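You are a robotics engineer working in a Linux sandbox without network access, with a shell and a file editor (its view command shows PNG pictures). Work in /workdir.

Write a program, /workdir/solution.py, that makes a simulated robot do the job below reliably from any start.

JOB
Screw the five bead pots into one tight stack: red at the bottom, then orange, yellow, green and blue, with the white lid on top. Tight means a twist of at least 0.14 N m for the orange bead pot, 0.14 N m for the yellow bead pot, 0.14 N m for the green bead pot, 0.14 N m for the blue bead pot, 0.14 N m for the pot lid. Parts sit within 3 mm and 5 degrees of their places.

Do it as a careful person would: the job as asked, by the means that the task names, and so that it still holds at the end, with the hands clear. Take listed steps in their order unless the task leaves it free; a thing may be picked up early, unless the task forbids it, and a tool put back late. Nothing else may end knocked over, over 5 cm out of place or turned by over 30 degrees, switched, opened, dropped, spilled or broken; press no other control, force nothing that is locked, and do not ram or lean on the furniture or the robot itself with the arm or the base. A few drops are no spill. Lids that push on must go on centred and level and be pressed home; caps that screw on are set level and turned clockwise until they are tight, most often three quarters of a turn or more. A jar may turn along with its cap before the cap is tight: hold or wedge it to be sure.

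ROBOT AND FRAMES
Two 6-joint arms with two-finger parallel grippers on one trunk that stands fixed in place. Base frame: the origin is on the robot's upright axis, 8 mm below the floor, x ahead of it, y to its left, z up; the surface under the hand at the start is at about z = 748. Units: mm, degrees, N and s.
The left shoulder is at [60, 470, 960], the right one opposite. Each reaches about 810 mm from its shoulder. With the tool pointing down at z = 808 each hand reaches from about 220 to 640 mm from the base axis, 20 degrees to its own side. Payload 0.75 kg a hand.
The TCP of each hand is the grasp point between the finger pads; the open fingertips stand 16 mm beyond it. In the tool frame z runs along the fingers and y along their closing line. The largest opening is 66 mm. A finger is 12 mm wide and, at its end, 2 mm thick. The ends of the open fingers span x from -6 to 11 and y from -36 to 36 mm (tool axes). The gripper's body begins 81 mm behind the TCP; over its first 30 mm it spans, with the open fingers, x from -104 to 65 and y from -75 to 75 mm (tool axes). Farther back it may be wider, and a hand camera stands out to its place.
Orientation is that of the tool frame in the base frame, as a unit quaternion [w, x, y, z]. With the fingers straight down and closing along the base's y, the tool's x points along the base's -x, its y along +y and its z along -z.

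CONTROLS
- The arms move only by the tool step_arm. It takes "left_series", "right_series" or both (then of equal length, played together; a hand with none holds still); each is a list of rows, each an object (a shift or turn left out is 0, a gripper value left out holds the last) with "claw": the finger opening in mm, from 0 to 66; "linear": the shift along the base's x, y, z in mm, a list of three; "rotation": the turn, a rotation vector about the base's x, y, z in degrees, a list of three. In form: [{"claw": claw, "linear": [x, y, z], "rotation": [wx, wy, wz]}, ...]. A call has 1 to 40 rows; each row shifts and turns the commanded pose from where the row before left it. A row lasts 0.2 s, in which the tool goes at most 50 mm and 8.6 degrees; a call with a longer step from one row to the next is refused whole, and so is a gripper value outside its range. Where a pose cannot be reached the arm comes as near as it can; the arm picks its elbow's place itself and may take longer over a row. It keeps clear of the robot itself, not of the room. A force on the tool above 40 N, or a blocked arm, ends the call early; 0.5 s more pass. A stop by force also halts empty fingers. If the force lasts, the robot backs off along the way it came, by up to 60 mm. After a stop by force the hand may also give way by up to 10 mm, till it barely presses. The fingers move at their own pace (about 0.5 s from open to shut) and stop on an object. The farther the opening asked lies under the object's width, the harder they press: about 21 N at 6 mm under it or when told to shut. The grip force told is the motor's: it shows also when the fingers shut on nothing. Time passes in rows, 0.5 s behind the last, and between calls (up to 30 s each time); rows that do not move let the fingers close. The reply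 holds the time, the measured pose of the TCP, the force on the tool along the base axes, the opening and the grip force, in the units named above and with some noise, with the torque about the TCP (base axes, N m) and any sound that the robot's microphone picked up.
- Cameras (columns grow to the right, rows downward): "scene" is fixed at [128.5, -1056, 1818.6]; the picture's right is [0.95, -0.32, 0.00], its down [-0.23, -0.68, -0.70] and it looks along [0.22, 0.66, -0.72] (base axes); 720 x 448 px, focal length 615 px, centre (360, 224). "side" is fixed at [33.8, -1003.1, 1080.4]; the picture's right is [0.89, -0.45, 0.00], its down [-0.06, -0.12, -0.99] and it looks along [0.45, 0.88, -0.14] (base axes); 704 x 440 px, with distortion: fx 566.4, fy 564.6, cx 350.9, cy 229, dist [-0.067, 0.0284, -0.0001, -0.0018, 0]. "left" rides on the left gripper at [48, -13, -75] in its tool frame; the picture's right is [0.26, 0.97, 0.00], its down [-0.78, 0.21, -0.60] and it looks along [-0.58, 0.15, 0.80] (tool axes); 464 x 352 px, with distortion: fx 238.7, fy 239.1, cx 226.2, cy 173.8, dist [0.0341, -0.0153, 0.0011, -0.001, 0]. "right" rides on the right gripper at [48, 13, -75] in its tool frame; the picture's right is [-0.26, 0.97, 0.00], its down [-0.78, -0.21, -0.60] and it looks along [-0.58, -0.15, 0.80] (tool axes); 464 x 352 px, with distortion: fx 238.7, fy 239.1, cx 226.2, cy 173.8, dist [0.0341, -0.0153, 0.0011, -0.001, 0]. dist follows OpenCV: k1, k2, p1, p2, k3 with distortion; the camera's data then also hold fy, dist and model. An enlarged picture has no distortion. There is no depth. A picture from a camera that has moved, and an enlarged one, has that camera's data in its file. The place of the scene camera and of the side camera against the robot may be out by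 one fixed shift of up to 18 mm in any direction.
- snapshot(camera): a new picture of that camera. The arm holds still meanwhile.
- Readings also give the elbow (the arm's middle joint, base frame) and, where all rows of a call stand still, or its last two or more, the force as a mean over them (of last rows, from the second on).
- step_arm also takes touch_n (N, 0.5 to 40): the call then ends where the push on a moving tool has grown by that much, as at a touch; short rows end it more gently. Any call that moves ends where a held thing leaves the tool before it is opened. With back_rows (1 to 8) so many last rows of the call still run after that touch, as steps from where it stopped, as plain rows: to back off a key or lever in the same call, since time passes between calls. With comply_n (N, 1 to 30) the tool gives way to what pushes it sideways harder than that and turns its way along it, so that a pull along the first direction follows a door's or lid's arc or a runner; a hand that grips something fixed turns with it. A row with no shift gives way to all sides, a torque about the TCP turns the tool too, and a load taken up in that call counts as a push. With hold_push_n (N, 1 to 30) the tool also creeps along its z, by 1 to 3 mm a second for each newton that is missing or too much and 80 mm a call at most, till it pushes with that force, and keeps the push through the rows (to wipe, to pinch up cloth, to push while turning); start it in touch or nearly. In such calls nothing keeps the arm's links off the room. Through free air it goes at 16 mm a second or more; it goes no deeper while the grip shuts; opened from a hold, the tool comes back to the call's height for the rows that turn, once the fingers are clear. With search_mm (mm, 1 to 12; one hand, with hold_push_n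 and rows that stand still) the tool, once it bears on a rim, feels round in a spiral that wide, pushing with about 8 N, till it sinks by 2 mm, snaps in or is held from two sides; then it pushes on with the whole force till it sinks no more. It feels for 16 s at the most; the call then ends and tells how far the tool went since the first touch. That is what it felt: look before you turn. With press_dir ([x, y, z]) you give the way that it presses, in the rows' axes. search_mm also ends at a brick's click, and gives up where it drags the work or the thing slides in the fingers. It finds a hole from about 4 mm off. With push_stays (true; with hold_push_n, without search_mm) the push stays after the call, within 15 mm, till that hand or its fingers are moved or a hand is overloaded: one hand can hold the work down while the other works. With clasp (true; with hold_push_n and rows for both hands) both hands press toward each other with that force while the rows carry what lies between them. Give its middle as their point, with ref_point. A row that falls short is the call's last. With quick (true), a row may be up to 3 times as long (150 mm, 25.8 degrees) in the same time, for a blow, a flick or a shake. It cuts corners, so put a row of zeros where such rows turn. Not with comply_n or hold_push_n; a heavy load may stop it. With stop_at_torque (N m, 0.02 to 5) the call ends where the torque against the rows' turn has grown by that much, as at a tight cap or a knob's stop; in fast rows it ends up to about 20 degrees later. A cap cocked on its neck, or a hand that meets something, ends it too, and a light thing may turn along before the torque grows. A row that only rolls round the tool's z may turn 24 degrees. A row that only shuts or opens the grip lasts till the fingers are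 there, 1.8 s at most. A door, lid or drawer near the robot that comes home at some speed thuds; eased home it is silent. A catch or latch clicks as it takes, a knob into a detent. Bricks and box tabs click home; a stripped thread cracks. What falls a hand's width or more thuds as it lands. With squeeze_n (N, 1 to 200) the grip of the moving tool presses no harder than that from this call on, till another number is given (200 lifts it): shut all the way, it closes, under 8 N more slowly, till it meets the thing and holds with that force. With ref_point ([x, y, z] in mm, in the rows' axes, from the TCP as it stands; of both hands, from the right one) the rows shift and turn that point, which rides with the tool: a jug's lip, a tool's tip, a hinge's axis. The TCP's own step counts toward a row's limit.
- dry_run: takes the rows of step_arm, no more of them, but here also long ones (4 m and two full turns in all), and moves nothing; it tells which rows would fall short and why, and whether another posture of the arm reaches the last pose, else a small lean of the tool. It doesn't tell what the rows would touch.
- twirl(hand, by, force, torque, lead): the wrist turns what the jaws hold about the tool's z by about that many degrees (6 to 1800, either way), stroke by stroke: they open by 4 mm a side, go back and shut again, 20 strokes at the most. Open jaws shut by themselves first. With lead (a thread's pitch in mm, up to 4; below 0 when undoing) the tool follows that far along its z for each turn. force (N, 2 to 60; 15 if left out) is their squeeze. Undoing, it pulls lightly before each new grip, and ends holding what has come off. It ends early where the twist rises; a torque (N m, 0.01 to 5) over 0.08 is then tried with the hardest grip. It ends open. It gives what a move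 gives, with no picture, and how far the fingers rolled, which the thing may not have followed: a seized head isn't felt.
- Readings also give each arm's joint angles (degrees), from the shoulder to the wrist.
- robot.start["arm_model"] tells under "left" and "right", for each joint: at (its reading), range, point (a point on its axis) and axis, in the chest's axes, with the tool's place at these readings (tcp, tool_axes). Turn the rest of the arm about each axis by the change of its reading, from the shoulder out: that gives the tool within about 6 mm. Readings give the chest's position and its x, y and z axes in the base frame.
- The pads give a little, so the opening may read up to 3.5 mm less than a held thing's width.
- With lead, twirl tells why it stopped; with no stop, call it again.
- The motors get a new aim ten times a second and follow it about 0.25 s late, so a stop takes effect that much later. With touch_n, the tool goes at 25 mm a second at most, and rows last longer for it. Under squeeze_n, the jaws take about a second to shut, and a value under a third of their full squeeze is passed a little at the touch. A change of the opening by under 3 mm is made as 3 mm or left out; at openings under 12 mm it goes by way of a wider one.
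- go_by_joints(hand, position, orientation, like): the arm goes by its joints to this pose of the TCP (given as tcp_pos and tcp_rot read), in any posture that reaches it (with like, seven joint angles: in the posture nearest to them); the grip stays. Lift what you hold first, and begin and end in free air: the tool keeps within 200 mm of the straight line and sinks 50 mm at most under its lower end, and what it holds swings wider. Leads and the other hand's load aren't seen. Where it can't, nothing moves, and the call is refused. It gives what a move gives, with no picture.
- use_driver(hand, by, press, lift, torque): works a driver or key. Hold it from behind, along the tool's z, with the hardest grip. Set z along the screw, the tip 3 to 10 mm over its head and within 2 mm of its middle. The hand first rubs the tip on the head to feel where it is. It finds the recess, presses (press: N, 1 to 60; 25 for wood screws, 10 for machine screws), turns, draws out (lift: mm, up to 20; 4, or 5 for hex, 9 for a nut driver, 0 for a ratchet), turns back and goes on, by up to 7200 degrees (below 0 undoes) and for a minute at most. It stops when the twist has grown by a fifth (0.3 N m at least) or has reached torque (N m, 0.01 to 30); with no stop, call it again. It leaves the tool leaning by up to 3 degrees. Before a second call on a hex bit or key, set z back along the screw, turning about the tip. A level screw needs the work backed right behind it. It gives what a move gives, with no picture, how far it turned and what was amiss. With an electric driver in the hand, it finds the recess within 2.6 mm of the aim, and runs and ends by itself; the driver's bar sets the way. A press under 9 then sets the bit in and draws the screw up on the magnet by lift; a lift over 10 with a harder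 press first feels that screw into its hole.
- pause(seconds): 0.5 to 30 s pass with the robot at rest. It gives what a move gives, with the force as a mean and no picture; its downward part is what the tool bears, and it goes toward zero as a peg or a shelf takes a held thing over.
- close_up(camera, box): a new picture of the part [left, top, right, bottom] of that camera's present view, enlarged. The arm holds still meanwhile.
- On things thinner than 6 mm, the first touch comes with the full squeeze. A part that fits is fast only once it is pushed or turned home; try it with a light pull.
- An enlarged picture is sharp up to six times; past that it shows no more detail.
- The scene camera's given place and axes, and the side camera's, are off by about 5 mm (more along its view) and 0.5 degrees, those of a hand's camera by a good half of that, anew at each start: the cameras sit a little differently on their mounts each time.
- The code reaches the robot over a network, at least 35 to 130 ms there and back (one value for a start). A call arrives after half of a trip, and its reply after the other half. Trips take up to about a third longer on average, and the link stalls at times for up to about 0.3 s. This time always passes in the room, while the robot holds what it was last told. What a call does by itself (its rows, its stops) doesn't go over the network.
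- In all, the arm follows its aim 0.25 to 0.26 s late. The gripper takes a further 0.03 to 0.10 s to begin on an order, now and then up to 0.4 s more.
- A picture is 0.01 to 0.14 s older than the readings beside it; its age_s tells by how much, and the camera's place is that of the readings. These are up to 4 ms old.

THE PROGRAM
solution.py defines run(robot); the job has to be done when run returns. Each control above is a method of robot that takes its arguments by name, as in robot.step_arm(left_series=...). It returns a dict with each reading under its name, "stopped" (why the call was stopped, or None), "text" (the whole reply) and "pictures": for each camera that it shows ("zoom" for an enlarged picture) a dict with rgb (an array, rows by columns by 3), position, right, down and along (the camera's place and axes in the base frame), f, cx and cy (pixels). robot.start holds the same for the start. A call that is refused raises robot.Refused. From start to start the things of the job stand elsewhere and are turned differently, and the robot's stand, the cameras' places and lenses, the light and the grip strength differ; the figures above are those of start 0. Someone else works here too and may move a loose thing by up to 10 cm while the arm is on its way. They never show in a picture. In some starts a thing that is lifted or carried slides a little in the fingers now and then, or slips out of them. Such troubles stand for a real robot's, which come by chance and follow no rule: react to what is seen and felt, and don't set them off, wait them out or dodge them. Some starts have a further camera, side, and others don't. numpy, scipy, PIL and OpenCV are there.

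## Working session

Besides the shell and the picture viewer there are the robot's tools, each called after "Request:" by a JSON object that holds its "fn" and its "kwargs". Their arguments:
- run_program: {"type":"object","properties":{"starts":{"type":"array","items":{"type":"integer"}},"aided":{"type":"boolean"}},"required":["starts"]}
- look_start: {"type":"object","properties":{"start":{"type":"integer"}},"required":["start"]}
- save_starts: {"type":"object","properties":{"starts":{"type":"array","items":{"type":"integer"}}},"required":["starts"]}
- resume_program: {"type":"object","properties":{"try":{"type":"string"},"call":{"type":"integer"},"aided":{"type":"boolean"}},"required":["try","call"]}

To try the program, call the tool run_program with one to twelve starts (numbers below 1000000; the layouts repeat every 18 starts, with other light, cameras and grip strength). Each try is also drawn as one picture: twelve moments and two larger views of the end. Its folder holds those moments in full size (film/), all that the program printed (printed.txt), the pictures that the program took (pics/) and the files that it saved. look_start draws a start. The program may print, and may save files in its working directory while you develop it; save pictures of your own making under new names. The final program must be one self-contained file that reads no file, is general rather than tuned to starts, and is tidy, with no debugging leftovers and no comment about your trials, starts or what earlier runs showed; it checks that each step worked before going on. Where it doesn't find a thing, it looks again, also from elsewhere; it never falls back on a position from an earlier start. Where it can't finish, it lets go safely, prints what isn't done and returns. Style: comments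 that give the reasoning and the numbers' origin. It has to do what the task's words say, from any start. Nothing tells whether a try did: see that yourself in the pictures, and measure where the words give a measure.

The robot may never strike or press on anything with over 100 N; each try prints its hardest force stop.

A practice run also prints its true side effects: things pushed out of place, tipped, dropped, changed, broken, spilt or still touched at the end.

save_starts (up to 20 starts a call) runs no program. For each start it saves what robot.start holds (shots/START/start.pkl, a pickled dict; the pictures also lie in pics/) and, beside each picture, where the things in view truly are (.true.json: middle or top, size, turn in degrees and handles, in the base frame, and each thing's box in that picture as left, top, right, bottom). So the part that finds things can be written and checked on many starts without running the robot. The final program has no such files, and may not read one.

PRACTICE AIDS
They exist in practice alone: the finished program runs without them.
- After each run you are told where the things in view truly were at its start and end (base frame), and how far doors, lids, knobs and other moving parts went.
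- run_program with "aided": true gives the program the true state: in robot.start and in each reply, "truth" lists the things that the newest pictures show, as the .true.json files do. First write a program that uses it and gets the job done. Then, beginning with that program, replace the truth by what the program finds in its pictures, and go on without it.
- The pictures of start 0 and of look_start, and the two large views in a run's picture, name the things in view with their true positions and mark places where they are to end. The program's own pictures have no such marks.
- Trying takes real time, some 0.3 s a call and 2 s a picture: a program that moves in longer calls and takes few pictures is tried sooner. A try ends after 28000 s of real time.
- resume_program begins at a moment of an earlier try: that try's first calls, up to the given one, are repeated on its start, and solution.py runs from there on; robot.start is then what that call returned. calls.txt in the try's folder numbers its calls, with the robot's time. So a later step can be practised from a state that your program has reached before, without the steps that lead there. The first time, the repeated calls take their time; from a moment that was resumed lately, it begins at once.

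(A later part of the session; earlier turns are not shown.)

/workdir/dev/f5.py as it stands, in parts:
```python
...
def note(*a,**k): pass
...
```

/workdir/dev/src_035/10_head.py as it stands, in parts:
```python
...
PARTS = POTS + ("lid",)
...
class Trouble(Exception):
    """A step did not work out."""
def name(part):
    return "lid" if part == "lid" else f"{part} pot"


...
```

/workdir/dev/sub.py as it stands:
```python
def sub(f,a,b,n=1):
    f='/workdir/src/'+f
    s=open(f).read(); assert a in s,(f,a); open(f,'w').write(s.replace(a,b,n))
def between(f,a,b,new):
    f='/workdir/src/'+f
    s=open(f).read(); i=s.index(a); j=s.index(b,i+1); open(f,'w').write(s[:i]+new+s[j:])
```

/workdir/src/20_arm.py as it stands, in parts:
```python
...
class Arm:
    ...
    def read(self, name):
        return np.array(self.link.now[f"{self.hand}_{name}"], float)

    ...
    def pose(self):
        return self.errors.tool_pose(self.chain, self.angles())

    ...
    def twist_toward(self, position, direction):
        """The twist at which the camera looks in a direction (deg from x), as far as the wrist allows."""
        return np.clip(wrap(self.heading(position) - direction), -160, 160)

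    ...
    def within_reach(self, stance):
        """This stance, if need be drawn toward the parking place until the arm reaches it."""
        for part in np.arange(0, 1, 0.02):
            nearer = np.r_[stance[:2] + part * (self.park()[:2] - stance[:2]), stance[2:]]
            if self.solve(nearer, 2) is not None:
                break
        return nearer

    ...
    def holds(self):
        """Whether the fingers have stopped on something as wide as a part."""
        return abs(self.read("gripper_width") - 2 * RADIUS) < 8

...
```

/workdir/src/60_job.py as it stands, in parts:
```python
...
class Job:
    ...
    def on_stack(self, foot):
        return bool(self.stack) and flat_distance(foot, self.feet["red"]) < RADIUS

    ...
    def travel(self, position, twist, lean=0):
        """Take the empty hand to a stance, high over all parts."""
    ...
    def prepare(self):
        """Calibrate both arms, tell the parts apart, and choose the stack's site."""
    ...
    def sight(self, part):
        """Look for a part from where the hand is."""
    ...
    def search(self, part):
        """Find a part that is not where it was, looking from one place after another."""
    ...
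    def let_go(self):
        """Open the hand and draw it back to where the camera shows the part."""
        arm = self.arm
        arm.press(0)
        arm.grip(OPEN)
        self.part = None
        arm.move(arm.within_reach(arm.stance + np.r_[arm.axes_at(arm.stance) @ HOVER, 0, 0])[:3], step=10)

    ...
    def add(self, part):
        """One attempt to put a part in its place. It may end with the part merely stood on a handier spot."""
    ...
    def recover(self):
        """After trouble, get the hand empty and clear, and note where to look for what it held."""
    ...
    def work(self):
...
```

```bash
cd /workdir && cat src/50_parts.py
```

```text
# Hue of each pot in the plane of `chroma` (deg).
HUE = {"red": -10, "orange": 18, "yellow": 52, "green": 152, "blue": -131}


def chroma(rgb):
    """Colour as a point in a plane where brightness drops out and a colour cast is a mere shift."""
    return np.log(rgb + 8) @ np.float32([[1, 0], [-0.5, 0.866], [-0.5, -0.866]])


def likeness(view, part):
    """An image that is high on a part: its colour, or brightness for the white lid."""
    if part == "lid":
        return np.log(view.rgb.min(2) + 8)
    return chroma(view.rgb) @ np.float32(turn(Z, HUE[part])[:2, 0])


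def spokes(toward, half_angle, count):
    """Level unit vectors fanned out to both sides of a direction."""
    angles = np.arctan2(toward[1], toward[0]) + np.radians(np.linspace(-half_angle, half_angle, count))
    return np.stack([np.cos(angles), np.sin(angles), np.zeros(count)], 1)


def near_side(eye):
    """Half the angle of a part's wall that shows from `eye` (deg)."""
    return np.degrees(np.arccos(RADIUS / max(np.hypot(*eye[:2]), 30)))


def band_outline(eye):
    """Lower edge, upper edge and sides of a pot's colour band; `eye` and all count from its foot."""
    out = spokes(eye, 0.9 * near_side(eye), 24)
    sides = np.repeat(spokes(eye, near_side(eye), 2), 3, axis=0)
    heights = np.tile([2.5, 5, 7.5], 2)[:, None]
    return (np.concatenate([RADIUS * out, RADIUS * out + BAND_HEIGHT * Z, RADIUS * sides + heights * Z]),
            0.6 * np.concatenate([Z - out, out - Z, -sides]))


def bead_outline(eye):
    """Far edge of the beads' top layer."""
    out = spokes(-eye, 105, 48)
    middles = 19.25 * out + 25 * Z
    off = np.cross(np.cross(Z, out), eye - middles)
    off /= np.linalg.norm(off, axis=1, keepdims=True)
    return middles + 2.4 * off, -1.8 * off


def lid_outline(eye):
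    """The lid's top, and the near part of its lower edge. Its knurls make it look a little small."""
    top, bottom = spokes(-eye, 177, 60), spokes(eye, 0.9 * near_side(eye), 16)
    return np.concatenate([24.6 * top + LID_HEIGHT * Z, 24.6 * bottom]), -0.8 * np.concatenate([top, bottom])


def locate(view, part, foot, reach, level=True, cover=None, share=0.6):
    """Where an upright part's foot is, within about `reach` mm of a guess; None if it is not there.

    With `level` the guess's height is taken as known. `cover` is the foot of a part above it,
    which leaves only its band in sight. `share` of the outline has to lie on edges.
    """
    eye = view.position - foot
    pieces = [lid_outline] if part == "lid" else [band_outline, bead_outline] if cover is None else [band_outline]
    points, across = (np.concatenate(v) for v in zip(*[piece(eye) for piece in pieces]))
    beside = unit(np.cross(eye, Z))
    span = [X, Y] if level else [beside, np.cross(beside, unit(eye)), 1.5 * unit(eye)]
    # In the hand's shadow the white lid is as often darker than the pale table as lighter.
    image = np.dstack([likeness(view, part), 2 * chroma(view.rgb)]) if part == "lid" else likeness(view, part)
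    if cover is not None:
        corners = view.project(np.concatenate([cover + RADIUS * spokes(X, 175, 36) + z * Z for z in (0, LID_HEIGHT)]))
        image[cv2.fillConvexPoly(np.zeros(image.shape, np.uint8), cv2.convexHull(np.int32(corners)), 1) > 0] = np.nan
    shift, contrast = match(view, image, foot + points, across, reach * np.array(span))
    seen = view.shows(view.project(foot + shift + points))
    quality = np.mean(seen & (contrast > 0.08))
    note("loc", part, foot + shift, quality, view=view, pts=foot + shift + points)
    return foot + shift if quality > (share if cover is None else 0.7 * share) else None


def grounded(places):
    """The points of the board or the table under these places."""
    on_board = np.all(np.abs(places[..., :2]) < FELT_HALF + RIM_WIDTH, axis=-1, keepdims=True)
    return np.concatenate([places[..., :2], np.where(on_board, 0, -BOARD_HEIGHT)], axis=-1)


def blobs(view, part, height=0):
    """Round patches that may be this part, best first: (foot, hue against their surroundings)."""
    # From the robot's platform to just behind the board, short of the leaflet and its pictures.
    feet = np.stack(np.meshgrid(np.arange(-320, 140, 4.0), np.arange(-520, 520, 4.0), 0), -1).reshape(-1, 3)
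    feet = grounded(feet) + height * Z
    middles = feet + Z * (LID_HEIGHT if part == "lid" else 16)
    seen = view.shows(view.project(middles))
    feet, middles = feet[seen], middles[seen, None]
    if not len(feet):
        return []
    circle = spokes(X, 165, 12)[None]
    if part != "lid":
        # A pot is about as high as wide, so it looks round from any side: face the circle to the camera.
        sight = unit(middles - view.position)
        level = unit(np.cross(sight, view.axes[:, 1]))
        circle = circle[..., :1] * level + circle[..., 1:2] * np.cross(sight, level)
    disc = view.project(middles + np.concatenate([8 * circle[:, ::2], (20 if part == "lid" else 17) * circle], 1))
    ring = view.project(middles + 35 * circle)
    image = cv2.GaussianBlur(likeness(view, part), (0, 0), 1)
    # The lid has to stand out all round, or a patch of table between black fingers would pass for it.
    score = (np.percentile(sample(image, disc), 15, axis=1)
             - np.percentile(sample(image, ring), 100 if part == "lid" else 70, axis=1))
    colours = cv2.GaussianBlur(chroma(view.rgb), (0, 0), 1)
    found = []
    while score.max() > 0.1 and len(found) < 6:
        best = score.argmax()
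        near = np.linalg.norm(feet - feet[best], axis=1) < 40
        a, b = np.median(sample(colours, disc[[best]])[0], 0) - np.median(sample(colours, ring[[best]])[0], 0)
        found.append((feet[near & (score > 0.7 * score[best])].mean(0), float(np.degrees(np.arctan2(b, a)))))
        score[near] = 0
    return found



def fit_pose(views, pot, guess):
    """Middle and axis of a pot that lies anyhow, within about 30 mm of a guess of its middle.

    Rays are cast at a trial pot; the best pose is the one whose band, underside and beads explain
    most of the colour in the views.
    """
    grid = np.stack(np.meshgrid(*[np.linspace(-60, 60, 48)] * 2), -1)
    bundles = []
    for view in views:
        sight = unit(guess - view.position)
        level = unit(np.cross(sight, view.axes[:, 1]))
        points = guess + grid @ [level, np.cross(sight, level)]
        pixels = view.project(points)
        seen = view.shows(pixels)
        colour = sample(cv2.GaussianBlur(likeness(view, pot), (0, 0), 1), pixels)[seen]
        bundles.append((view.position, unit(points[seen] - view.position), colour - np.median(colour)))

    def axis_of(tilt, direction):
        return np.transpose([np.sin(tilt) * np.cos(direction), np.sin(tilt) * np.sin(direction), np.cos(tilt)])

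    def crossings(eyes, axes, rays, radius):
        """Heights over the foot at which rays enter and leave an endless tube; NaN where they miss it."""
        eye_along, ray_along = (eyes * axes).sum(1, keepdims=True), axes @ rays.T
        a, b = 1.0001 - ray_along ** 2, eyes @ rays.T - eye_along * ray_along
        square = b * b - a * ((eyes * eyes).sum(1, keepdims=True) - eye_along ** 2 - radius ** 2)
        root = np.sqrt(np.where(square > 0, square, np.nan))
        return [POT_HEIGHT / 2 + eye_along + ray_along * (sign * root - b) / a for sign in (-1, 1)]

    def misfit(trials):
        axes, explained = axis_of(*trials[3:]), 0
        for eye, rays, colour in bundles:
            enter, leave = crossings(eye - trials[:3].T, axes, rays, RADIUS)
            inner = crossings(eye - trials[:3].T, axes, rays, 21.5)
            band = (enter > 0) & (enter < BAND_HEIGHT)
            beads = (np.minimum(*inner) < 27) & (np.maximum(*inner) > 8) & ~band
            underside = (enter < 0) & (leave > 0) & ~beads
            explained += sum(np.maximum(area @ colour, 0) ** 2 / (area.sum(1) + 1) for area in (band, underside, beads))
        return -explained

    bounds = [*zip(guess[:2] - 30, guess[:2] + 30), (5, 32), (0, np.pi)]
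    # A pot's two ends look much alike, so each quarter of the compass gets a search of its own.
    best = min((differential_evolution(misfit, bounds + [(first, first + 2)], popsize=10, maxiter=50, seed=0, polish=False,
                                       vectorized=True, updating="deferred") for first in np.arange(4) * np.pi / 2),
               key=lambda result: result.fun)
    note("pose", best.x[:3], np.degrees(best.x[3:]), best.fun)
    return best.x[:3], *np.degrees(best.x[3:])
```

```bash
cd /workdir && sed -n 1,300p src/60_job.py
```

```text
# ---------------------------------------------------------------------------------------------- the job

# Points on the open hand (tool frame) that must keep clear of the other parts: the backs of the
# fingers, which thicken by 0.45 mm a millimetre, the camera, and the body's front.
HAND_POINTS = np.array(
    [(x, side * (36 + 0.45 * (16 - z)), z) for z in (16, 0, -20, -45) for x in (0.35 * z - 7, 12) for side in (1, -1)]
    + [(60, y, -65) for y in (-25, 0, 25)]
    + [(x, y, -81) for x in (65, 20, -25, -65, -104) for y in (-75, -38, 0, 38, 75)])
PADS = 8 * Z  # the middle of the pads (tool frame)
HOVER = np.array([15, 0, -45])  # from a grip to where the camera shows the whole part (tool frame)
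CARRY_HEIGHT = 12  # of a carried part's foot over the felt
BESIDE = 165  # this far from the stack, the hand's body (130 mm to its corners) can turn freely
STROKE = 160  # a screwing stroke runs from minus to plus this twist; the last joint ends at 175 deg

# A thread takes one and a half turns. Over its last 30 deg the twist rises from next to nothing to
# about 0.23 N m, and there it stops hard. The table holds the stack with 0.01 N m per newton on it.
SEATED = 0.08  # a twist that tells that this last stretch has begun (N m)
LIGHT_PRESS, HARD_PRESS = 9, 28  # N


class Job:
    """Keeps track of the parts and takes them through the steps."""

    def __init__(self, robot):
        link = Link(robot)
        self.arms = [Arm(link, "left"), Arm(link, "right")]
        self.arm = None  # the one at work; the other is parked
        self.part = None  # what it holds
        self.held = None  # that part's foot in the tool frame
        self.refuge = None  # where that part can be stood
        self.feet = {}  # where each part was last seen
        self.hues = {}
        self.stack = []  # the parts that are in place
        self.site = None

    # ---- getting about

    def top(self):
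        return self.feet[self.stack[-1]][2] + height_of(self.stack[-1]) if self.stack else 0

    def on_stack(self, foot):
        return bool(self.stack) and flat_distance(foot, self.feet["red"]) < RADIUS

    def room(self, points, part):
        """Least distance from these points to the other parts."""
        return min(np.maximum(np.linalg.norm(points[..., :2] - foot[:2], axis=-1) - RADIUS,
                              points[..., 2] - foot[2] - height_of(other)).min()
                   for other, foot in self.feet.items() if other != part)

    def fits(self, arm, stance, part, need):
        """Whether the open hand has `need` mm of room in a stance, and reaches it from above."""
        return (self.room(stance[:3] + HAND_POINTS @ arm.axes_at(stance).T, part) > need
                and all(arm.solve(stance + [0, 0, z, 0, 0], 4) is not None for z in (0, 45)))

    def travel(self, position, twist, lean=0):
        """Take the empty hand to a stance, high over all parts."""
        arm, height = self.arm, self.top() + POT_HEIGHT + 30
        goal = np.r_[position, twist, lean]
        above = [arm.within_reach(np.r_[end[:2], max(end[2], height), end[3:]]) for end in (arm.stance, goal)]
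        for stance in (*above, goal):
            if np.abs(stance - arm.stance).max() > 1:
                arm.move(stance[:3], *stance[3:], step=40)

    def use(self, arm):
        """Make this arm the one at work, parking the other."""
        if self.arm not in (arm, None):
            self.travel(self.arm.park(), 0)
        self.arm = arm

    # ---- finding things

    def prepare(self):
        """Calibrate both arms, tell the parts apart, and choose the stack's site."""
        for arm in self.arms:
            arm.swing(arm.park(), 0, 0)
        for arm in self.arms:
            self.use(arm)
            for shift in (0, -40, 30):  # each new attempt looks from other places
                try:
                    for view in calibrate(arm, shift):
                        if not self.feet:
                            self.name_parts(view)
                    if self.feet or arm is self.arms[0]:
                        break
                except Trouble as trouble:
                    print(f"Looking again: {trouble}.")
            else:
                raise Trouble("the board with its six parts is not to be seen")
        # Both hands reach this place on the table pointing straight down, which on the board they do not.
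        self.site = np.r_[self.arm.errors.to_board(340 * X)[:2], -BOARD_HEIGHT]
        self.site[0] = min(self.site[0], -FELT_HALF[0] - RIM_WIDTH - 2.4 * RADIUS)

    def name_parts(self, view):
        """Name the parts in a view that shows all. Hues shift, so red, orange and yellow go by their order."""
        warm = [blob for blob in blobs(view, "orange") if -60 < blob[1] < 90][:3]
        others = [[blob for blob in blobs(view, part) if part == "lid" or abs(wrap(blob[1] - HUE[part])) < 35][:1]
                  for part in PARTS[3:]]
        found = sum(others, sorted(warm, key=lambda blob: blob[1]))
        if len(found) == len(PARTS) and all(flat_distance(a[0], b[0]) > 40
                                            for a, b in itertools.combinations(found, 2)):
            for part, (foot, hue) in zip(PARTS, found):
                self.feet[part], self.hues[part] = grounded(foot), hue
            note("parts", *self.feet.values(), *self.hues.values())

    def seen(self, part, foot):
        """Note where a part is. One pot of the stack tells where all of them are."""
        self.feet[part] = foot
        for storey, pot in enumerate(self.stack if part in self.stack else []):
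            self.feet[pot] = grounded(foot) + storey * STOREY * Z

    def sight(self, part):
        """Look for a part from where the hand is."""
        height = STOREY * self.stack.index(part) if part in self.stack else 0
        for foot, hue in blobs(self.arm.look(), part, height):
            named = part == "lid" or part == min(POTS, key=lambda pot: abs(wrap(hue - self.hues[pot])))
            if named and (part in self.stack or self.room(foot, part) > 10):
                self.seen(part, grounded(foot))
                note("sight", part, foot, hue)
                return True
        return False

    def search(self, part):
        """Find a part that is not where it was, looking from one place after another."""
        for *position, direction, lean in SURVEY + [(-150, 260, 250, 90, 0)]:  # at last beyond the board's end
            for arm in sorted(self.arms, key=lambda arm: arm is not self.arm):
                self.use(arm)
                place = np.array([position[0], position[1] * arm.side, max(position[2], self.top() + 70)])
                self.travel(place, arm.twist_toward(place, direction * arm.side), lean)
                if self.sight(part):
                    return
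        raise Trouble(f"the {name(part)} is nowhere to be seen")

    # ---- taking and putting

    def grip_point(self, arm, part, twist, lean):
        """Where the TCP goes to grip a part: deep for carrying, less so where another pot is below it."""
        foot = self.feet[part]
        axes = arm.axes_at(np.r_[foot, twist, lean])
        if part == "lid":  # so low a part is placed against the fingertips, which must clear what is below
            return foot + Z * (6.5 if self.on_stack(foot) else 3 + lean / 10) - axes @ [1, 0, 16]
        return foot + Z * (18 if self.on_stack(foot) else 14 + lean / 10) - axes @ PADS

    def plan(self, part, arms):
        """The arm, twist and lean with which to grip a part: as upright as reach and room allow."""
        arms = sorted(arms, key=lambda arm: flat_distance(arm.shoulder(), self.feet[part]))
        for need, lean, arm, twist in itertools.product((8, 2), (0, *range(10, 46, 5)), arms,
                                                        sorted(range(-STROKE, STROKE + 1, 20), key=abs)):
            if self.fits(arm, np.r_[self.grip_point(arm, part, twist, lean), twist, lean], part, need):
                return arm, twist, lean
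        raise Trouble(f"neither hand can get at the {name(part)}")

    def hover(self, part, twist, lean):
        """Go to just short of a grip."""
        stance = np.r_[self.grip_point(self.arm, part, twist, lean), twist, lean]
        stance[:3] += self.arm.axes_at(stance) @ HOVER
        self.travel(self.arm.within_reach(stance)[:3], twist, lean)

    def approach(self, part, arms):
        """Bring a hand over a part, which someone may move meanwhile. False if it does not stand upright."""
        for attempt in range(3):
            if attempt == 2 or attempt == 1 and not self.sight(part):
                self.search(part)
            guess = self.feet[part]
            arm, twist, lean = self.plan(part, arms)
            note("pick", part, arm.hand, twist, lean)
            self.use(arm)
            self.hover(part, twist, lean)
            # Nearly all of an upright pot's outline shows from here; one upside down matches three quarters.
            foot = locate(arm.zoom(guess), part, guess, 12, level=part == "lid" or not self.on_stack(guess),
                          share=0.6 if part == "lid" else 0.8)
            if foot is not None:
                self.seen(part, foot)
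                return True
        return False

    def grasp(self, part, point):
        """Close the fingers on a part with the TCP at `point`."""
        arm = self.arm
        axes = arm.axes_at(np.r_[point, arm.stance[3:]])
        arm.move(point - 40 * axes[:, 2])
        arm.move(point - 5 * axes[:, 2], step=8)
        arm.settle(point)
        arm.grip(0)
        self.part, self.held, self.refuge = part, (self.feet[part] - arm.pose()[0]) @ axes, self.feet[part]
        if not arm.holds():
            raise Trouble(f"the fingers missed the {name(part)}")

    def take(self, part):
        """Grip the upright part that the hand is over."""
        self.grasp(part, self.grip_point(self.arm, part, *self.arm.stance[3:]))

    def held_foot(self):
        tcp, axes = self.arm.pose()
        return tcp + axes @ self.held

    def check_held(self, part, *others):
        """See how the part sits in the fingers; it may have slid down. The view also shows `others`."""
        view = self.arm.zoom(self.held_foot(), *others)
        foot = locate(view, part, self.held_foot() - 3 * Z, 7, level=False)
        if foot is None or not self.arm.holds():
            raise Trouble(f"the {name(part)} has slipped")
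        self.feet[part], self.held = foot, (foot - view.tcp) @ view.tool
        note("held", part, self.held, self.arm.read("gripper_width"), self.arm.read("gripper_force"))
        return view

    def carry(self, part, foot):
        """Carry the held part to just above a place: low, round the others, or if need be over them."""
        arm = self.arm
        twist, lean = arm.stance[3:]
        here, there = np.r_[self.feet[part][:2], CARRY_HEIGHT], np.r_[foot[:2], CARRY_HEIGHT]

        def stance(place):
            return np.r_[place - arm.axes_at(np.r_[place, twist, lean]) @ self.held, twist, lean]

        def cost(corner):
            """The way's length, in which a millimetre too close to another part counts as fifty."""
            way = np.concatenate([np.linspace(np.r_[end[:2], corner[2]], corner, 12)[1:] for end in (here, there)])
            hand = np.array([s[:3] + HAND_POINTS @ arm.axes_at(s).T for s in map(stance, way)])
            rim = way[:, None] + RADIUS * spokes(X, 165, 12) - 6 * Z
            climb = grounded(rim)[..., 2].max() - self.feet[part][2]  # having slid down, it would catch the board's edge
            squeeze = max(8 - self.room(rim, part), 2 - self.room(hand, part), climb + CARRY_HEIGHT - corner[2], 0)
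            return flat_distance(here, corner) + flat_distance(corner, there) + 5 * corner[2] + 50 * squeeze

        corners = [(here + there) / 2 + step
                   for step in itertools.product(range(-90, 91, 30), range(-120, 121, 30), (0, 36))]
        corner = next((c for c in sorted(corners, key=cost) if arm.solve(stance(c), 2) is not None), there)
        arm.move(stance(np.r_[here[:2], corner[2]])[:3], step=5)
        for place in (corner, np.r_[there[:2], corner[2]]):
            arm.move(stance(place)[:3])
        self.refuge = foot

    def let_go(self):
        """Open the hand and draw it back to where the camera shows the part."""
        arm = self.arm
        arm.press(0)
        arm.grip(OPEN)
        self.part = None
        arm.move(arm.within_reach(arm.stance + np.r_[arm.axes_at(arm.stance) @ HOVER, 0, 0])[:3], step=10)

    def set_down(self):
        """Stand the held part on its refuge, unless it is down already, and let go."""
        arm = self.arm
        point = self.refuge - arm.axes_at(np.r_[self.refuge, arm.stance[3:]]) @ self.held
        if arm.stance[2] > point[2] + 2:
            arm.move(np.r_[point[:2], arm.stance[2]])
            arm.move(point + 4 * Z, step=10)
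            arm.move(point - 1.5 * Z, step=1.5)
        self.seen(self.part, self.refuge)
        self.let_go()

    def free_place(self, part, *angles):
        """The nearest free place where the hand fits as it is, from straight above, and at these twists and leans."""
        arm, foot = self.arm, self.feet[part]
        places = grounded(np.array([(x, y) for x in (-190, -170, -150, *range(-70, 71, 20))
                                    for y in range(-240, 241, 20)], float))
        angles = [arm.stance[3:], (arm.stance[3], 0), (0, 0), *angles]
        taken = [self.site, self.feet["red"]] if self.stack else []
        nearest = sorted(places, key=lambda place: flat_distance(place, foot) + 200 * (place[2] > foot[2] + 4))
        for need, place in itertools.product((15, 5), nearest):
            if (self.room(place, part) > RADIUS + 2 * need and all(flat_distance(place, p) > BESIDE for p in taken)
                    and arm.solve(np.r_[place + 70 * Z, 0, 0], 8) is not None
                    and all(self.fits(arm, np.r_[place + 25 * Z, pair], part, need) for pair in angles)):
                return place
        raise Trouble("there is no free place")

    def stand_up(self, pot):
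        """Stand a pot that lies or leans after a fall on a free place. Upside down it takes two goes."""
        guess, views = self.feet[pot] + 20 * Z, []
        for twist in (-110, 0, 110):
            stance = np.r_[guess[:2], max(90, self.top() + POT_HEIGHT + 30), twist, 0]
            stance[:3] += 0.5 * stance[2] * self.arm.axes_at(stance)[:, 0]  # aslant, so that the band shows
            self.travel(self.arm.within_reach(stance)[:3], twist)
            views.append(self.arm.look())
        middle, tilt, direction = fit_pose(views, pot, guess)
        self.feet[pot] = grounded(middle)
        # The hand leans with the pot to grip it, as far as it can, and the other way to let go.
        for first, arm, sign in itertools.product((min(tilt / 2, 25), 0, -20, -35), self.arms[::self.arm.side], (1, -1)):
            twist = wrap(arm.heading(middle) - direction + 90 - 90 * sign)
            axes = arm.axes_at(np.r_[middle, twist, -sign * first])
            if self.fits(arm, np.r_[middle - axes @ PADS, twist, -sign * first], pot, 2):
                break
        else:
            raise Trouble(f"neither hand can get at the fallen {name(pot)}")
        note("STAND", arm.hand, twist, first, sign)
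        self.use(arm)
        self.travel(middle - 60 * axes[:, 2], twist, -sign * min(first, 0))
        arm.move(arm.stance[:3], lean=-sign * first)
        self.grasp(pot, middle - axes @ PADS)
        last = min(tilt - first, 48)  # any further, the hand's body nears the ground
        outward = 0 if sign > 0 else np.copysign(STROKE, twist)  # the arm follows that lean most easily
        place = self.free_place(pot, (outward, sign * last))
        self.carry(pot, place)
        for angles in ((twist, 0), (outward, 0), (outward, sign * last)):
            pads = arm.axes_at(np.r_[place, angles]) @ PADS
            arm.move(place + 40 * Z - pads, *angles)
        rest = np.radians(tilt - first - last)  # from up to 55 deg it rocks upright by itself
        arm.move(place + (POT_HEIGHT / 2 * abs(np.cos(rest)) + RADIUS * abs(np.sin(rest))) * Z - pads, step=3)
        self.feet[pot] = place
```

```bash
cd /workdir && sed -n 300,580p src/60_job.py; cat dev/harness.py; cat dev/drop.py
```

```text
        self.feet[pot] = place
        self.let_go()

    # ---- screwing

    def bring(self, part):
        """Raise the held part from beside the stack and go over it, with the wrist wound back."""
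        arm, seat = self.arm, self.feet[self.stack[-1]]
        arm.roll(-STROKE - arm.stance[3])
        axes = arm.axes_at(np.r_[seat, -STROKE, 0])
        # 27 mm clear is more than a pot can slide down in the fingers. 3 mm toward the camera's
        # side, the held part does not hide the band below.
        over = seat + (POT_HEIGHT + 27) * Z - axes @ self.held + 3 * axes[:, 0]
        arm.move(np.r_[arm.stance[:2], over[2]])
        arm.move(over)

    def pot_under(self, view, foot):
        """The foot of the stack's top pot, looked for right under a part; None if it is not there."""
        pot = self.stack[-1]
        return locate(view, pot, np.r_[foot[:2], self.feet[pot][2]], 5, cover=foot)

    def start_thread(self, part):
        """See to it that the held part sits in its thread, which catches within 2 mm and then centres it."""
        arm, below = self.arm, self.stack[-1]
        for _ in range(6):
            view = self.check_held(part, self.feet[below])
            seat = locate(view, below, self.feet[below], 5, cover=self.feet[part])
            if seat is None:
                seat = self.pot_under(view, self.feet[part])
            note("SEAT", part, None if seat is None else seat - self.feet[below], None if seat is None else self.feet[part] - seat, truth=[part, below])
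            if seat is not None:
                self.seen(below, seat)
                self.refuge = seat + POT_HEIGHT * Z
            if self.feet[part][2] < self.top() + 5:
                if seat is not None and flat_distance(self.feet[part], seat) < 1.6:
                    return
                arm.press(0)
                arm.move(arm.stance[:3] + 7 * Z, step=2)
            elif seat is None:
                self.sight(below)
                self.refuge = self.free_place(part)
                raise Trouble("the stack is no longer under the hand")
            point = self.feet[below] + POT_HEIGHT * Z - arm.axes_at(arm.stance) @ self.held
            arm.settle(point + 7 * Z)  # tremor and the error in height must not let it drag the stack
            arm.move(point - Z, step=1.5)
            arm.press(LIGHT_PRESS)
        raise Trouble(f"the {name(part)}'s thread does not catch")

    def inspect(self, part):
        """Look, with the hand drawn back, where the stack and the part on top of it have got to."""
        foot, below = self.feet[part], self.stack[-1]
        view = self.arm.zoom(foot, foot - STOREY * Z)
        found = locate(view, part, foot, 9, level=part == "lid")
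        if part == "lid":  # the band under it stands out much better
            guesses = [foot] if found is None else [foot, found]
            found = next((np.r_[pot[:2], foot[2]] for guess in guesses
                          if (pot := self.pot_under(view, guess)) is not None), None)
        if found is None:
            raise Trouble(f"the {name(part)} is not seen on the stack")
        self.seen(below, found)
        self.feet[part] = found
        note("MEASURE", part, found - self.feet[below], truth=[part, below, "red"])

    def release(self, part):
        """Let go of the part on top, and see that it is still there."""
        self.feet[part] = self.held_foot()
        self.let_go()
        self.inspect(part)

    def regrip(self, part):
        """Wind the wrist back and grip the part on top afresh, and that part alone."""
        self.arm.roll(-STROKE - self.arm.stance[3])
        for _ in range(4):
            self.take(part)
            self.check_held(part)
            if self.held[2] > 21:  # the fingertips' 16 mm, and 5 for the error of a depth seen in one picture
                return
            self.let_go()
        raise Trouble(f"the fingertips reach past the {name(part)}")

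    def inch(self, end):
        """Turn on to a twist of the hand, the slower the tighter; yields each step's angle and torques."""
        arm, step = self.arm, 3
        while arm.stance[3] + step <= end:
            arm.roll(step)
            twist, bending = arm.torques()
            note("roll", arm.stance[3], twist, bending, arm.pose()[0] - arm.stance[:3], arm.read("ft_force"))
            yield step, twist, bending
            step = 12 if twist < SEATED else 5 if twist < 0.17 else 3

    def screw(self, part):
        """Screw the held part down stroke by stroke, and tighten a pot while pressing the stack on the table."""
        self.arm.press(LIGHT_PRESS)  # under which nothing can be overtightened
        self.arm.roll(STROKE - self.arm.stance[3])
        for _ in range(3):
            self.release(part)
            self.regrip(part)
            self.start_thread(part)
            self.arm.press(LIGHT_PRESS)
            self.arm.roll(200)  # with the first stroke, just short of the thread's end
            if part == "lid":  # the fingertips would slide past it under a hard press
                return self.release(part)
            self.arm.press(HARD_PRESS)
            past = 0
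            for step, twist, _ in self.inch(STROKE):
                past += step * (twist > SEATED)
                if twist > 0.23 or past > 45:  # beyond this the stack only turns along
                    return self.release(part)
        raise Trouble(f"the {name(part)} does not get tight")

    @staticmethod
    def holding_stance(helper, foot, back, up):
        """The second hand's stance at the red pot, or so far back and up from there.

        It comes along the strip of table between the board and the robot. At a lean of 59 deg its
        camera clears the table and its body the stack, and the pads are on the red pot alone.
        """
        position = foot + [0, (back + 6) * helper.side, up + 23.5]
        return position, helper.twist_toward(position, -90 * helper.side), 59

    def hold_red(self, helper, foot):
        """Steer the second hand to the red pot by its own camera and grip it. Gives the foot as it sees it."""
        for back in (20, 0):
            foot = locate(helper.zoom(foot, foot + STOREY * Z), "red", foot, 12, level=False, cover=foot + STOREY * Z)
            if foot is None:
                raise Trouble("the second hand does not see the red pot")
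            note("HOLD", foot - self.feet["red"], helper.read("ft_force"))
            helper.move(*self.holding_stance(helper, foot, back, 0.3 * back), step=5)
            helper.settle(helper.stance[:3])
        helper.grip(0)
        if not helper.holds():
            raise Trouble("the second hand missed the red pot")
        helper.press(0)
        note("holding", helper.read("gripper_width"), helper.read("ft_force"), truth=PARTS)
        return foot

    def turn_to_stop(self, first):
        """Turn the lid of the held stack for one short stroke, or to the stop. Gives each step's twist."""
        self.arm.roll(first - self.arm.stance[3])
        self.take("lid")
        self.arm.press(3)
        twists = []
        for _, twist, bending in self.inch(first + 60):
            twists.append(twist)
            # Bent between the hands, the threads bind with up to 0.6 of the bending moment.
            # Weak fingers slip before the limit, and then creep off sideways.
            if twist - 0.6 * bending > 0.34 or flat_distance(self.arm.pose()[0], self.arm.stance) > 4:
                break
        self.release("lid")
        return twists

    def tighten_all(self):
        """Turn the lid, and through it every thread, to the stop while the other hand holds the red pot."""
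        helper, foot = self.arms[self.arm is self.arms[0]], self.feet["red"]
        # That hand's body comes within 8 mm of the lid, so the fingers keep 60 deg and more from its side.
        first = self.arm.twist_toward(foot, 90 * helper.side + 30)
        self.hover("lid", first, 0)
        helper.swing(*self.holding_stance(helper, foot, 150, 80))
        try:
            helper.move(*self.holding_stance(helper, foot, 45, 18))
            foot = self.hold_red(helper, foot)
            self.inspect("lid")
            twists = [0]
            for _ in range(8):
                before, twists = twists[-1], self.turn_to_stop(first)
                # A thread that binds feels tight too, so a fresh grip has to meet the stop again
                # within the three steps that take up the give of pads and wrists.
                if min(before, max(twists[:3])) > 0.3:
                    return
            raise Trouble("the threads do not come to their stop")
        finally:
            self.recover()
            helper.press(0)
            helper.grip(OPEN)
            helper.move(*self.holding_stance(helper, foot, 45, 18), step=8)
            helper.move(*self.holding_stance(helper, foot, 150, 80))
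            helper.swing(helper.park(), 0, 0)

    # ---- the whole

    def check_stack(self, arm):
        """Let an arm look at the stack, and put it back on its site if it has been pushed away."""
        top = self.stack[-1]
        for _ in range(3):
            if not self.approach(top, [arm]):
                raise Trouble("the stack does not stand")
            over = np.r_[self.feet[top][:2], self.top() + 60, 0, 0]
            if flat_distance(over, self.site) < (15 if arm.solve(over, 2) is None else 45):
                return
            note("RESTORE", over, self.site)
            self.take(top)
            self.refuge = self.site + (len(self.stack) - 1) * STOREY * Z
            arm.move(arm.stance[:3] + 6 * Z, step=2)
            self.set_down()
        raise Trouble("the stack does not stay within reach")

    def add(self, part):
        """One attempt to put a part in its place. It may end with the part merely stood on a handier spot."""
        arm, _, lean = self.plan(part, self.arms)
        if self.stack and not lean and not self.on_stack(self.feet[part]):
            self.check_stack(arm)  # with the arm that will screw: the two calibrations differ by some millimetres
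        if not self.approach(part, self.arms):
            if part == "lid":
                raise Trouble("the lid does not lie flat")
            return self.stand_up(part)
        self.take(part)
        if part == "red":
            self.carry(part, self.site)
            self.check_held(part)
            self.set_down()
            if not self.approach(part, self.arms):
                return self.stand_up(part)
        else:
            if not self.on_stack(self.feet[part]):
                lean, depth = self.arm.stance[4], self.held[2]
                self.carry(part, self.free_place(part) if lean else self.feet["red"] + BESIDE * self.arm.side * Y)
                self.check_held(part)
                if lean or self.arm is not arm or self.held[2] > depth + (3 if part == "lid" else 6):
                    return self.set_down()  # to be gripped afresh, from straight above
                self.bring(part)
            self.start_thread(part)
            self.screw(part)
        if part == "lid":
            self.tighten_all()
            self.inspect(part)
        self.stack.append(part)

    def recover(self):
        """After trouble, get the hand empty and clear, and note where to look for what it held."""
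        if self.part is None:
            return
        if self.arm.holds():
            return self.set_down()
        foot = self.held_foot()
        self.seen(self.part, np.r_[foot[:2], self.top()] if self.on_stack(foot) else grounded(foot))
        note("LOST", self.part, foot)
        self.let_go()

    def work(self):
        self.prepare()
        for part in PARTS:
            troubles = 0
            for _ in range(12):
                try:
                    self.recover()
                    if troubles >= 2 and not self.on_stack(self.feet[part]):
                        troubles = 0
                        self.search(part)  # it may not be where it is thought to be
                    self.add(part)
                except Trouble as trouble:
                    troubles += 1
                    print(f"Trying again: {trouble}.")
                    note("TROUBLE", trouble)
                if part in self.stack:
                    break
            else:
                self.recover()
                raise Trouble(f"too many attempts at the {name(part)}")

    def withdraw(self):
        """Leave the hand open and parked."""
        if self.arm is not None:
            self.arm.grip(OPEN)
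            self.use(None)


def run(robot):
    job = Job(robot)
    for step in (job.work, job.withdraw):
        try:
            step()
        except Trouble as trouble:
            print(f"Gave up: {trouble}.")
    missing = [name(part) for part in PARTS if part not in job.stack]
    print(f"Not screwed tight in the stack: {', '.join(missing)}." if missing else "The stack is complete and tight.")

# ---- dev harness
import pickle, traceback
np.set_printoptions(precision=1,suppress=True,linewidth=250)
_S={'log':[],'truth':{},'locs':[]}
_F=open('notes.txt','w')
class _R:
    def __init__(s,r): s._r=r; s.start=r.start; s.Refused=r.Refused; s._n('start',{},r.start)
    def _n(s,n,kw,r):
        for t in r.get('truth') or []: _S['truth'][t['name']]=t
        _S['log'].append((n,kw,{k:v for k,v in r.items() if k!='pictures'}))
        x=[l for l in r.get('text','').split('\n') if not l.startswith(('left','right','chest','t:'))]
        if n in('step_arm','pause','go_by_joints') and (r.get('stopped') or [l for l in x if 'sound' in l or 'hear' in l]): print('#%d !!'%(len(_S['log'])-1),[l[:90] for l in x])
    def __getattr__(s,n):
        def f(**kw):
            r=getattr(s._r,n)(**kw); s._n(n,kw,r); return r
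        return f
def note(*a,truth=(),view=None,pts=None):
    o=[('%.2f'%v if isinstance(v,(float,np.floating)) else str(v)) for v in a]
    for n in truth:
        for k,t in _S['truth'].items():
            if n in k and 'pot' in k: o.append('| %s %s y%d t%s'%(n[:3],' '.join('%d'%v for v in t['centre']),t['yaw'],t['tilt']))
    _F.write(' '.join(['#%d'%(len(_S['log'])-1)]+o)+'\n'); _F.flush()
    if view is not None:
        _S['locs'].append((len(_S['log'])-1,a,{k:(np.uint8(v) if k=='rgb' else v) for k,v in view.__dict__.items() if k!='chain'},pts))
_run=run
def run(robot):
    try: _run(_R(robot))
    except Exception: print(traceback.format_exc()[-350:])
    finally:
        pickle.dump(_S['log'],open('log.pkl','wb')); pickle.dump(_S['locs'],open('locs.pkl','wb'))

# ---- dev only: lay parts down badly on purpose, to practise the recovery
_bring=Job.bring;_done=set()
def _drop(self,part):
    if part in _done: return _bring(self,part)
    _done.add(part);arm=self.arm
    rng=np.random.default_rng(int(abs(arm.errors.values[13])*1000)+len(_done))
    seat=self.feet[self.stack[-1]];h=seat[2]+POT_HEIGHT+17+self.held[2]
    arm.move(np.r_[arm.stance[:2],h],rng.uniform(-150,150),rng.uniform(0,40))
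    f=rng.choice([0,0.5,0.75,0.85])
    arm.move(np.r_[arm.stance[:2]+f*(seat[:2]-arm.stance[:2])+[rng.choice([0,0,50])*(f<0.6),0],h+5])
    note("DROP",part,arm.stance,f)
    arm.grip(66);arm.link.call("pause",seconds=2);arm.move(arm.stance[:3]+25*Z);arm.grip(0);arm.link.call("snapshot",camera="scene")
    note("LANDED",truth=[part,'red'])
    raise Trouble("dropped "+part)
Job.bring=_drop
```

```bash
cd /workdir && grep -n -A45 "DROP lid" runs/037_start2/notes.txt | cut -c1-200; echo ------; grep -n -A40 "DROP lid" runs/037_start11/notes.txt | cut -c1-200
```

```text
320:#1549 DROP lid [-192.   -68.2  178.7  -37.6   11.4] 0.75
321-#1555 LANDED | lid 322 -52 751 y12 t180 | red 323 3 762 y158 t0
322-#1555 TROUBLE dropped lid
323-#1555 LOST lid [-192.2  -66.4  184.6]
324-#1559 pick lid right 0 45
325-#1564 loc lid [-177.1  -68.4   -8. ] 0.59
326-#1617 TROUBLE the right hand cannot reach [-175.    0.  209.   14.    0.]
327-#1667 TROUBLE the right hand cannot reach [-175.    0.  209.   14.    0.]
328-#1667 pick lid right 0 45
329-#1672 loc lid [-176.2  -67.7   -8. ] 0.59
330-#1725 TROUBLE the right hand cannot reach [-175.    0.  209.   14.    0.]
331-#1775 TROUBLE the right hand cannot reach [-175.    0.  209.   14.    0.]
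332-#1775 pick lid right 0 45
333-#1780 loc lid [-176.2  -67.6   -8. ] 0.59
334-#1833 TROUBLE the right hand cannot reach [-175.    0.  209.   14.    0.]
335-#1883 TROUBLE the right hand cannot reach [-175.    0.  209.   14.    0.]
336-#1883 pick lid right 0 45
337-#1888 loc lid [-181.5  -69.9   -8. ] 0.64
338-#1908 settle 7 [0.1 2.  1.9] [19.7 35.6]
339-#1916 loc lid [-193.9 -207.    14.7] 0.79
340-#1916 held lid [12.1 -0.5 12.4] 48.3 33.0
341-#1926 pick blue right 0 0
342-#1933 loc blue [-191.9  -27.   102.2] 0.92
343-#1933 pick lid right 0 0
344-#1940 loc lid [-185.6 -194.3   -8. ] 0.62
345-#1956 settle 5 [1.  0.2 0.7] [0.2 0.2]
346-#1964 loc lid [-187.7 -191.8   -0.9] 0.92
347-#1964 held lid [-0.7 -2.8 32. ] 48.6 33.5
348-#1974 pick blue right 0 0
349-#1981 loc blue [-191.8  -27.   102.4] 0.93
350-#1981 pick lid right 0 0
351-#1988 loc lid [-193.1 -191.4   -8. ] 0.55
352-#2041 TROUBLE the right hand cannot reach [-175.    0.  209.   14.    0.]
353-#2091 TROUBLE the right hand cannot reach [-175.    0.  209.   14.    0.]
------
348:#1731 DROP lid [-193.7  -40.4  179.5  -50.8   30.2] 0.85
349-#1737 LANDED | lid 298 -138 743 y18 t180 | red 333 1 754 y123 t0
350-#1737 TROUBLE dropped lid
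351-#1737 LOST lid [-197.6  -32.5  183.8]
352-#1741 pick lid right 0 0
353-#1744 loc lid [-199.5  -30.8  138.8] 0.82
354-#1750 settle 0 [-0.1 -1.  -0.6] [-0.  -0.4]
355-#1751 TROUBLE the fingers missed the lid
356-#1751 LOST lid [-199.5  -31.   138.8]
357-#1755 pick lid right 0 0
358-#1756 loc lid [-200.4  -31.1  138.8] 0.75
359-#1764 settle 1 [ 0.6 -0.1 -0.3] [-0.  -0.2]
360-#1765 TROUBLE the fingers missed the lid
361-#1765 LOST lid [-200.5  -31.2  138.8]
362-#1769 pick lid right 0 0
363-#1772 loc lid [-200.3  -30.7  138.8] 0.82
364-#1778 settle 0 [ 0.2 -0.4  0.8] [0.1 0. ]
365-#1779 TROUBLE the fingers missed the lid
366-#1779 LOST lid [-200.3  -30.8  138.8]
367-#1783 pick lid right 0 0
368-#1786 loc lid [-200.3  -30.8  138.8] 0.75
369-#1792 settle 0 [ 0.1 -0.2 -0.1] [-0.  -0.2]
370-#1793 TROUBLE the fingers missed the lid
371-#1793 LOST lid [-200.2  -30.9  138.8]
372-#1797 pick lid right 0 0
373-#1800 loc lid [-200.4  -30.6  138.8] 0.74
374-#1808 settle 1 [ 0.6 -0.5 -0.3] [ 0.2 -0.1]
375-#1809 TROUBLE the fingers missed the lid
376-#1809 LOST lid [-200.3  -30.6  138.8]
377-#1813 pick lid right 0 0
378-#1816 loc lid [-200.2  -30.4  138.8] 0.82
379-#1822 settle 0 [-0.1  0.2 -0.8] [-0.1 -0.1]
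380-#1823 TROUBLE the fingers missed the lid
381-#1823 LOST lid [-200.2  -30.4  138.8]
382-#1827 pick lid right 0 0
383-#1830 loc lid [-200.5  -31.   138.8] 0.80
384-#1840 settle 2 [-0.3 -1.1 -0.7] [ 0.1 -0.4]
385-#1841 TROUBLE the fingers missed the lid
386-#1841 LOST lid [-200.6  -31.   138.8]
387-#1845 pick lid right 0 0
388-#1848 loc lid [-200.5  -30.6  138.8] 0.74
```

```bash
cd /workdir && cp -r src dev/src_037 && cat dev/sub.py && python3 - <<'EOF'
exec(open('/workdir/dev/sub.py').read())
sub('60_job.py','''                self.travel(place, arm.twist_toward(place, direction * arm.side), lean)
                if self.sight(part):''','''                twist = arm.twist_toward(place, direction * arm.side)
                self.travel(arm.within_reach(np.r_[place, twist, lean])[:3], twist, lean)
                if self.sight(part):''')
sub('60_job.py','''        self.part, self.held, self.refuge = part, (self.feet[part] - arm.pose()[0]) @ axes, self.feet[part]
        if not arm.holds():
            raise Trouble(f"the fingers missed the {name(part)}")
''','''        if not arm.holds():
            self.let_go()
            self.search(part)
            raise Trouble(f"the fingers missed the {name(part)}")
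        self.part, self.held, self.refuge = part, (self.feet[part] - arm.pose()[0]) @ axes, self.feet[part]
''')
EOF
grep -c note src/*.py
```

```text
def sub(f,a,b,n=1):
    f='/workdir/src/'+f
    s=open(f).read(); assert a in s,(f,a); open(f,'w').write(s.replace(a,b,n))
def between(f,a,b,new):
    f='/workdir/src/'+f
    s=open(f).read(); i=s.index(a); j=s.index(b,i+1); open(f,'w').write(s[:i]+new+s[j:])
src/10_head.py:0
src/20_arm.py:2
src/30_view.py:0
src/40_calib.py:3
src/50_parts.py:2
src/60_job.py:14
```

```bash
cd /workdir && python3 - <<'EOF'
exec(open('/workdir/dev/sub.py').read())
sub('60_job.py','''        if not arm.holds():
            self.let_go()
            self.search(part)
            raise Trouble(f"the fingers missed the {name(part)}")
        self.part, self.held, self.refuge = part, (self.feet[part] - arm.pose()[0]) @ axes, self.feet[part]
''','''        self.part, self.held, self.refuge = part, (self.feet[part] - arm.pose()[0]) @ axes, self.feet[part]
        if not arm.holds():
            raise Trouble(f"the fingers missed the {name(part)}")
''')
between('60_job.py','    def work(self):','    def withdraw','''    def work(self):
        """Build the stack from the bottom up."""
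        self.prepare()
        for part in PARTS:
            doubts = 0  # signs that the part is not where it is thought to be
            for _ in range(12):
                try:
                    self.recover()
                    if doubts >= 2:
                        doubts = 0
                        self.search(part)
                    self.add(part)
                except Trouble as trouble:
                    print(f"Trying again: {trouble}.")
                    note("TROUBLE", trouble)
                    if not self.on_stack(self.feet[part]) or self.part == part and not self.arm.holds():
                        doubts += 1
                if part in self.stack:
                    break
            else:
                self.recover()
                raise Trouble(f"too many attempts at the {name(part)}")

''')
EOF
sh build.sh; cat dev/sum.py
```

```text
# per run: drift of the stack per phase, thread angles, troubles
import re,sys,pickle,glob,numpy as np
for d in sum([sorted(glob.glob('/workdir/runs/'+a+'*')) for a in sys.argv[1:]],[]):
    L=pickle.load(open(d+'/log.pkl','rb'));T={};H=[]
    for c,kw,r in L:
        for t in r.get('truth') or []:
            if 'pot' in t['name'] and 'board' not in t['name']: T[t['name'].replace('pot ','').split()[0]]=t
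        H.append(dict(T))
    N=[l.split() for l in open(d+'/notes.txt')];P=['red','orange','yellow','green','blue','lid']
    out=[];dr=[]
    for b,p in zip(P,P[1:]):
        S=[int(l[0][1:]) for l in N if l[1:3]==['SEAT',p]];M=[int(l[0][1:]) for l in N if l[1:3]==['MEASURE',p]]
        if not S or not M: continue
        s=max(k for k in S if k<M[0]);rel=lambda k:H[k][p]['yaw']-H[k][b]['yaw']
        ang=lambda k:(rel(s)-rel(k))%360+360
        out.append('%s n%d %d/%d'%(p[0],len([k for k in S if k<M[0]]),ang(M[min(1,len(M)-1)]),ang(-1)))
        ks=[S[0],s]+M[:2];xy=[np.array(H[k]['red']['centre'][:2]) for k in ks]
        dr.append(p[0]+' '.join('(%d,%d)'%tuple(b-a) for a,b in zip(xy,xy[1:])))
    print(d[14:],' | '.join(out),'grip',[l[-1] for l in N if l[1]=='held'][0])
```

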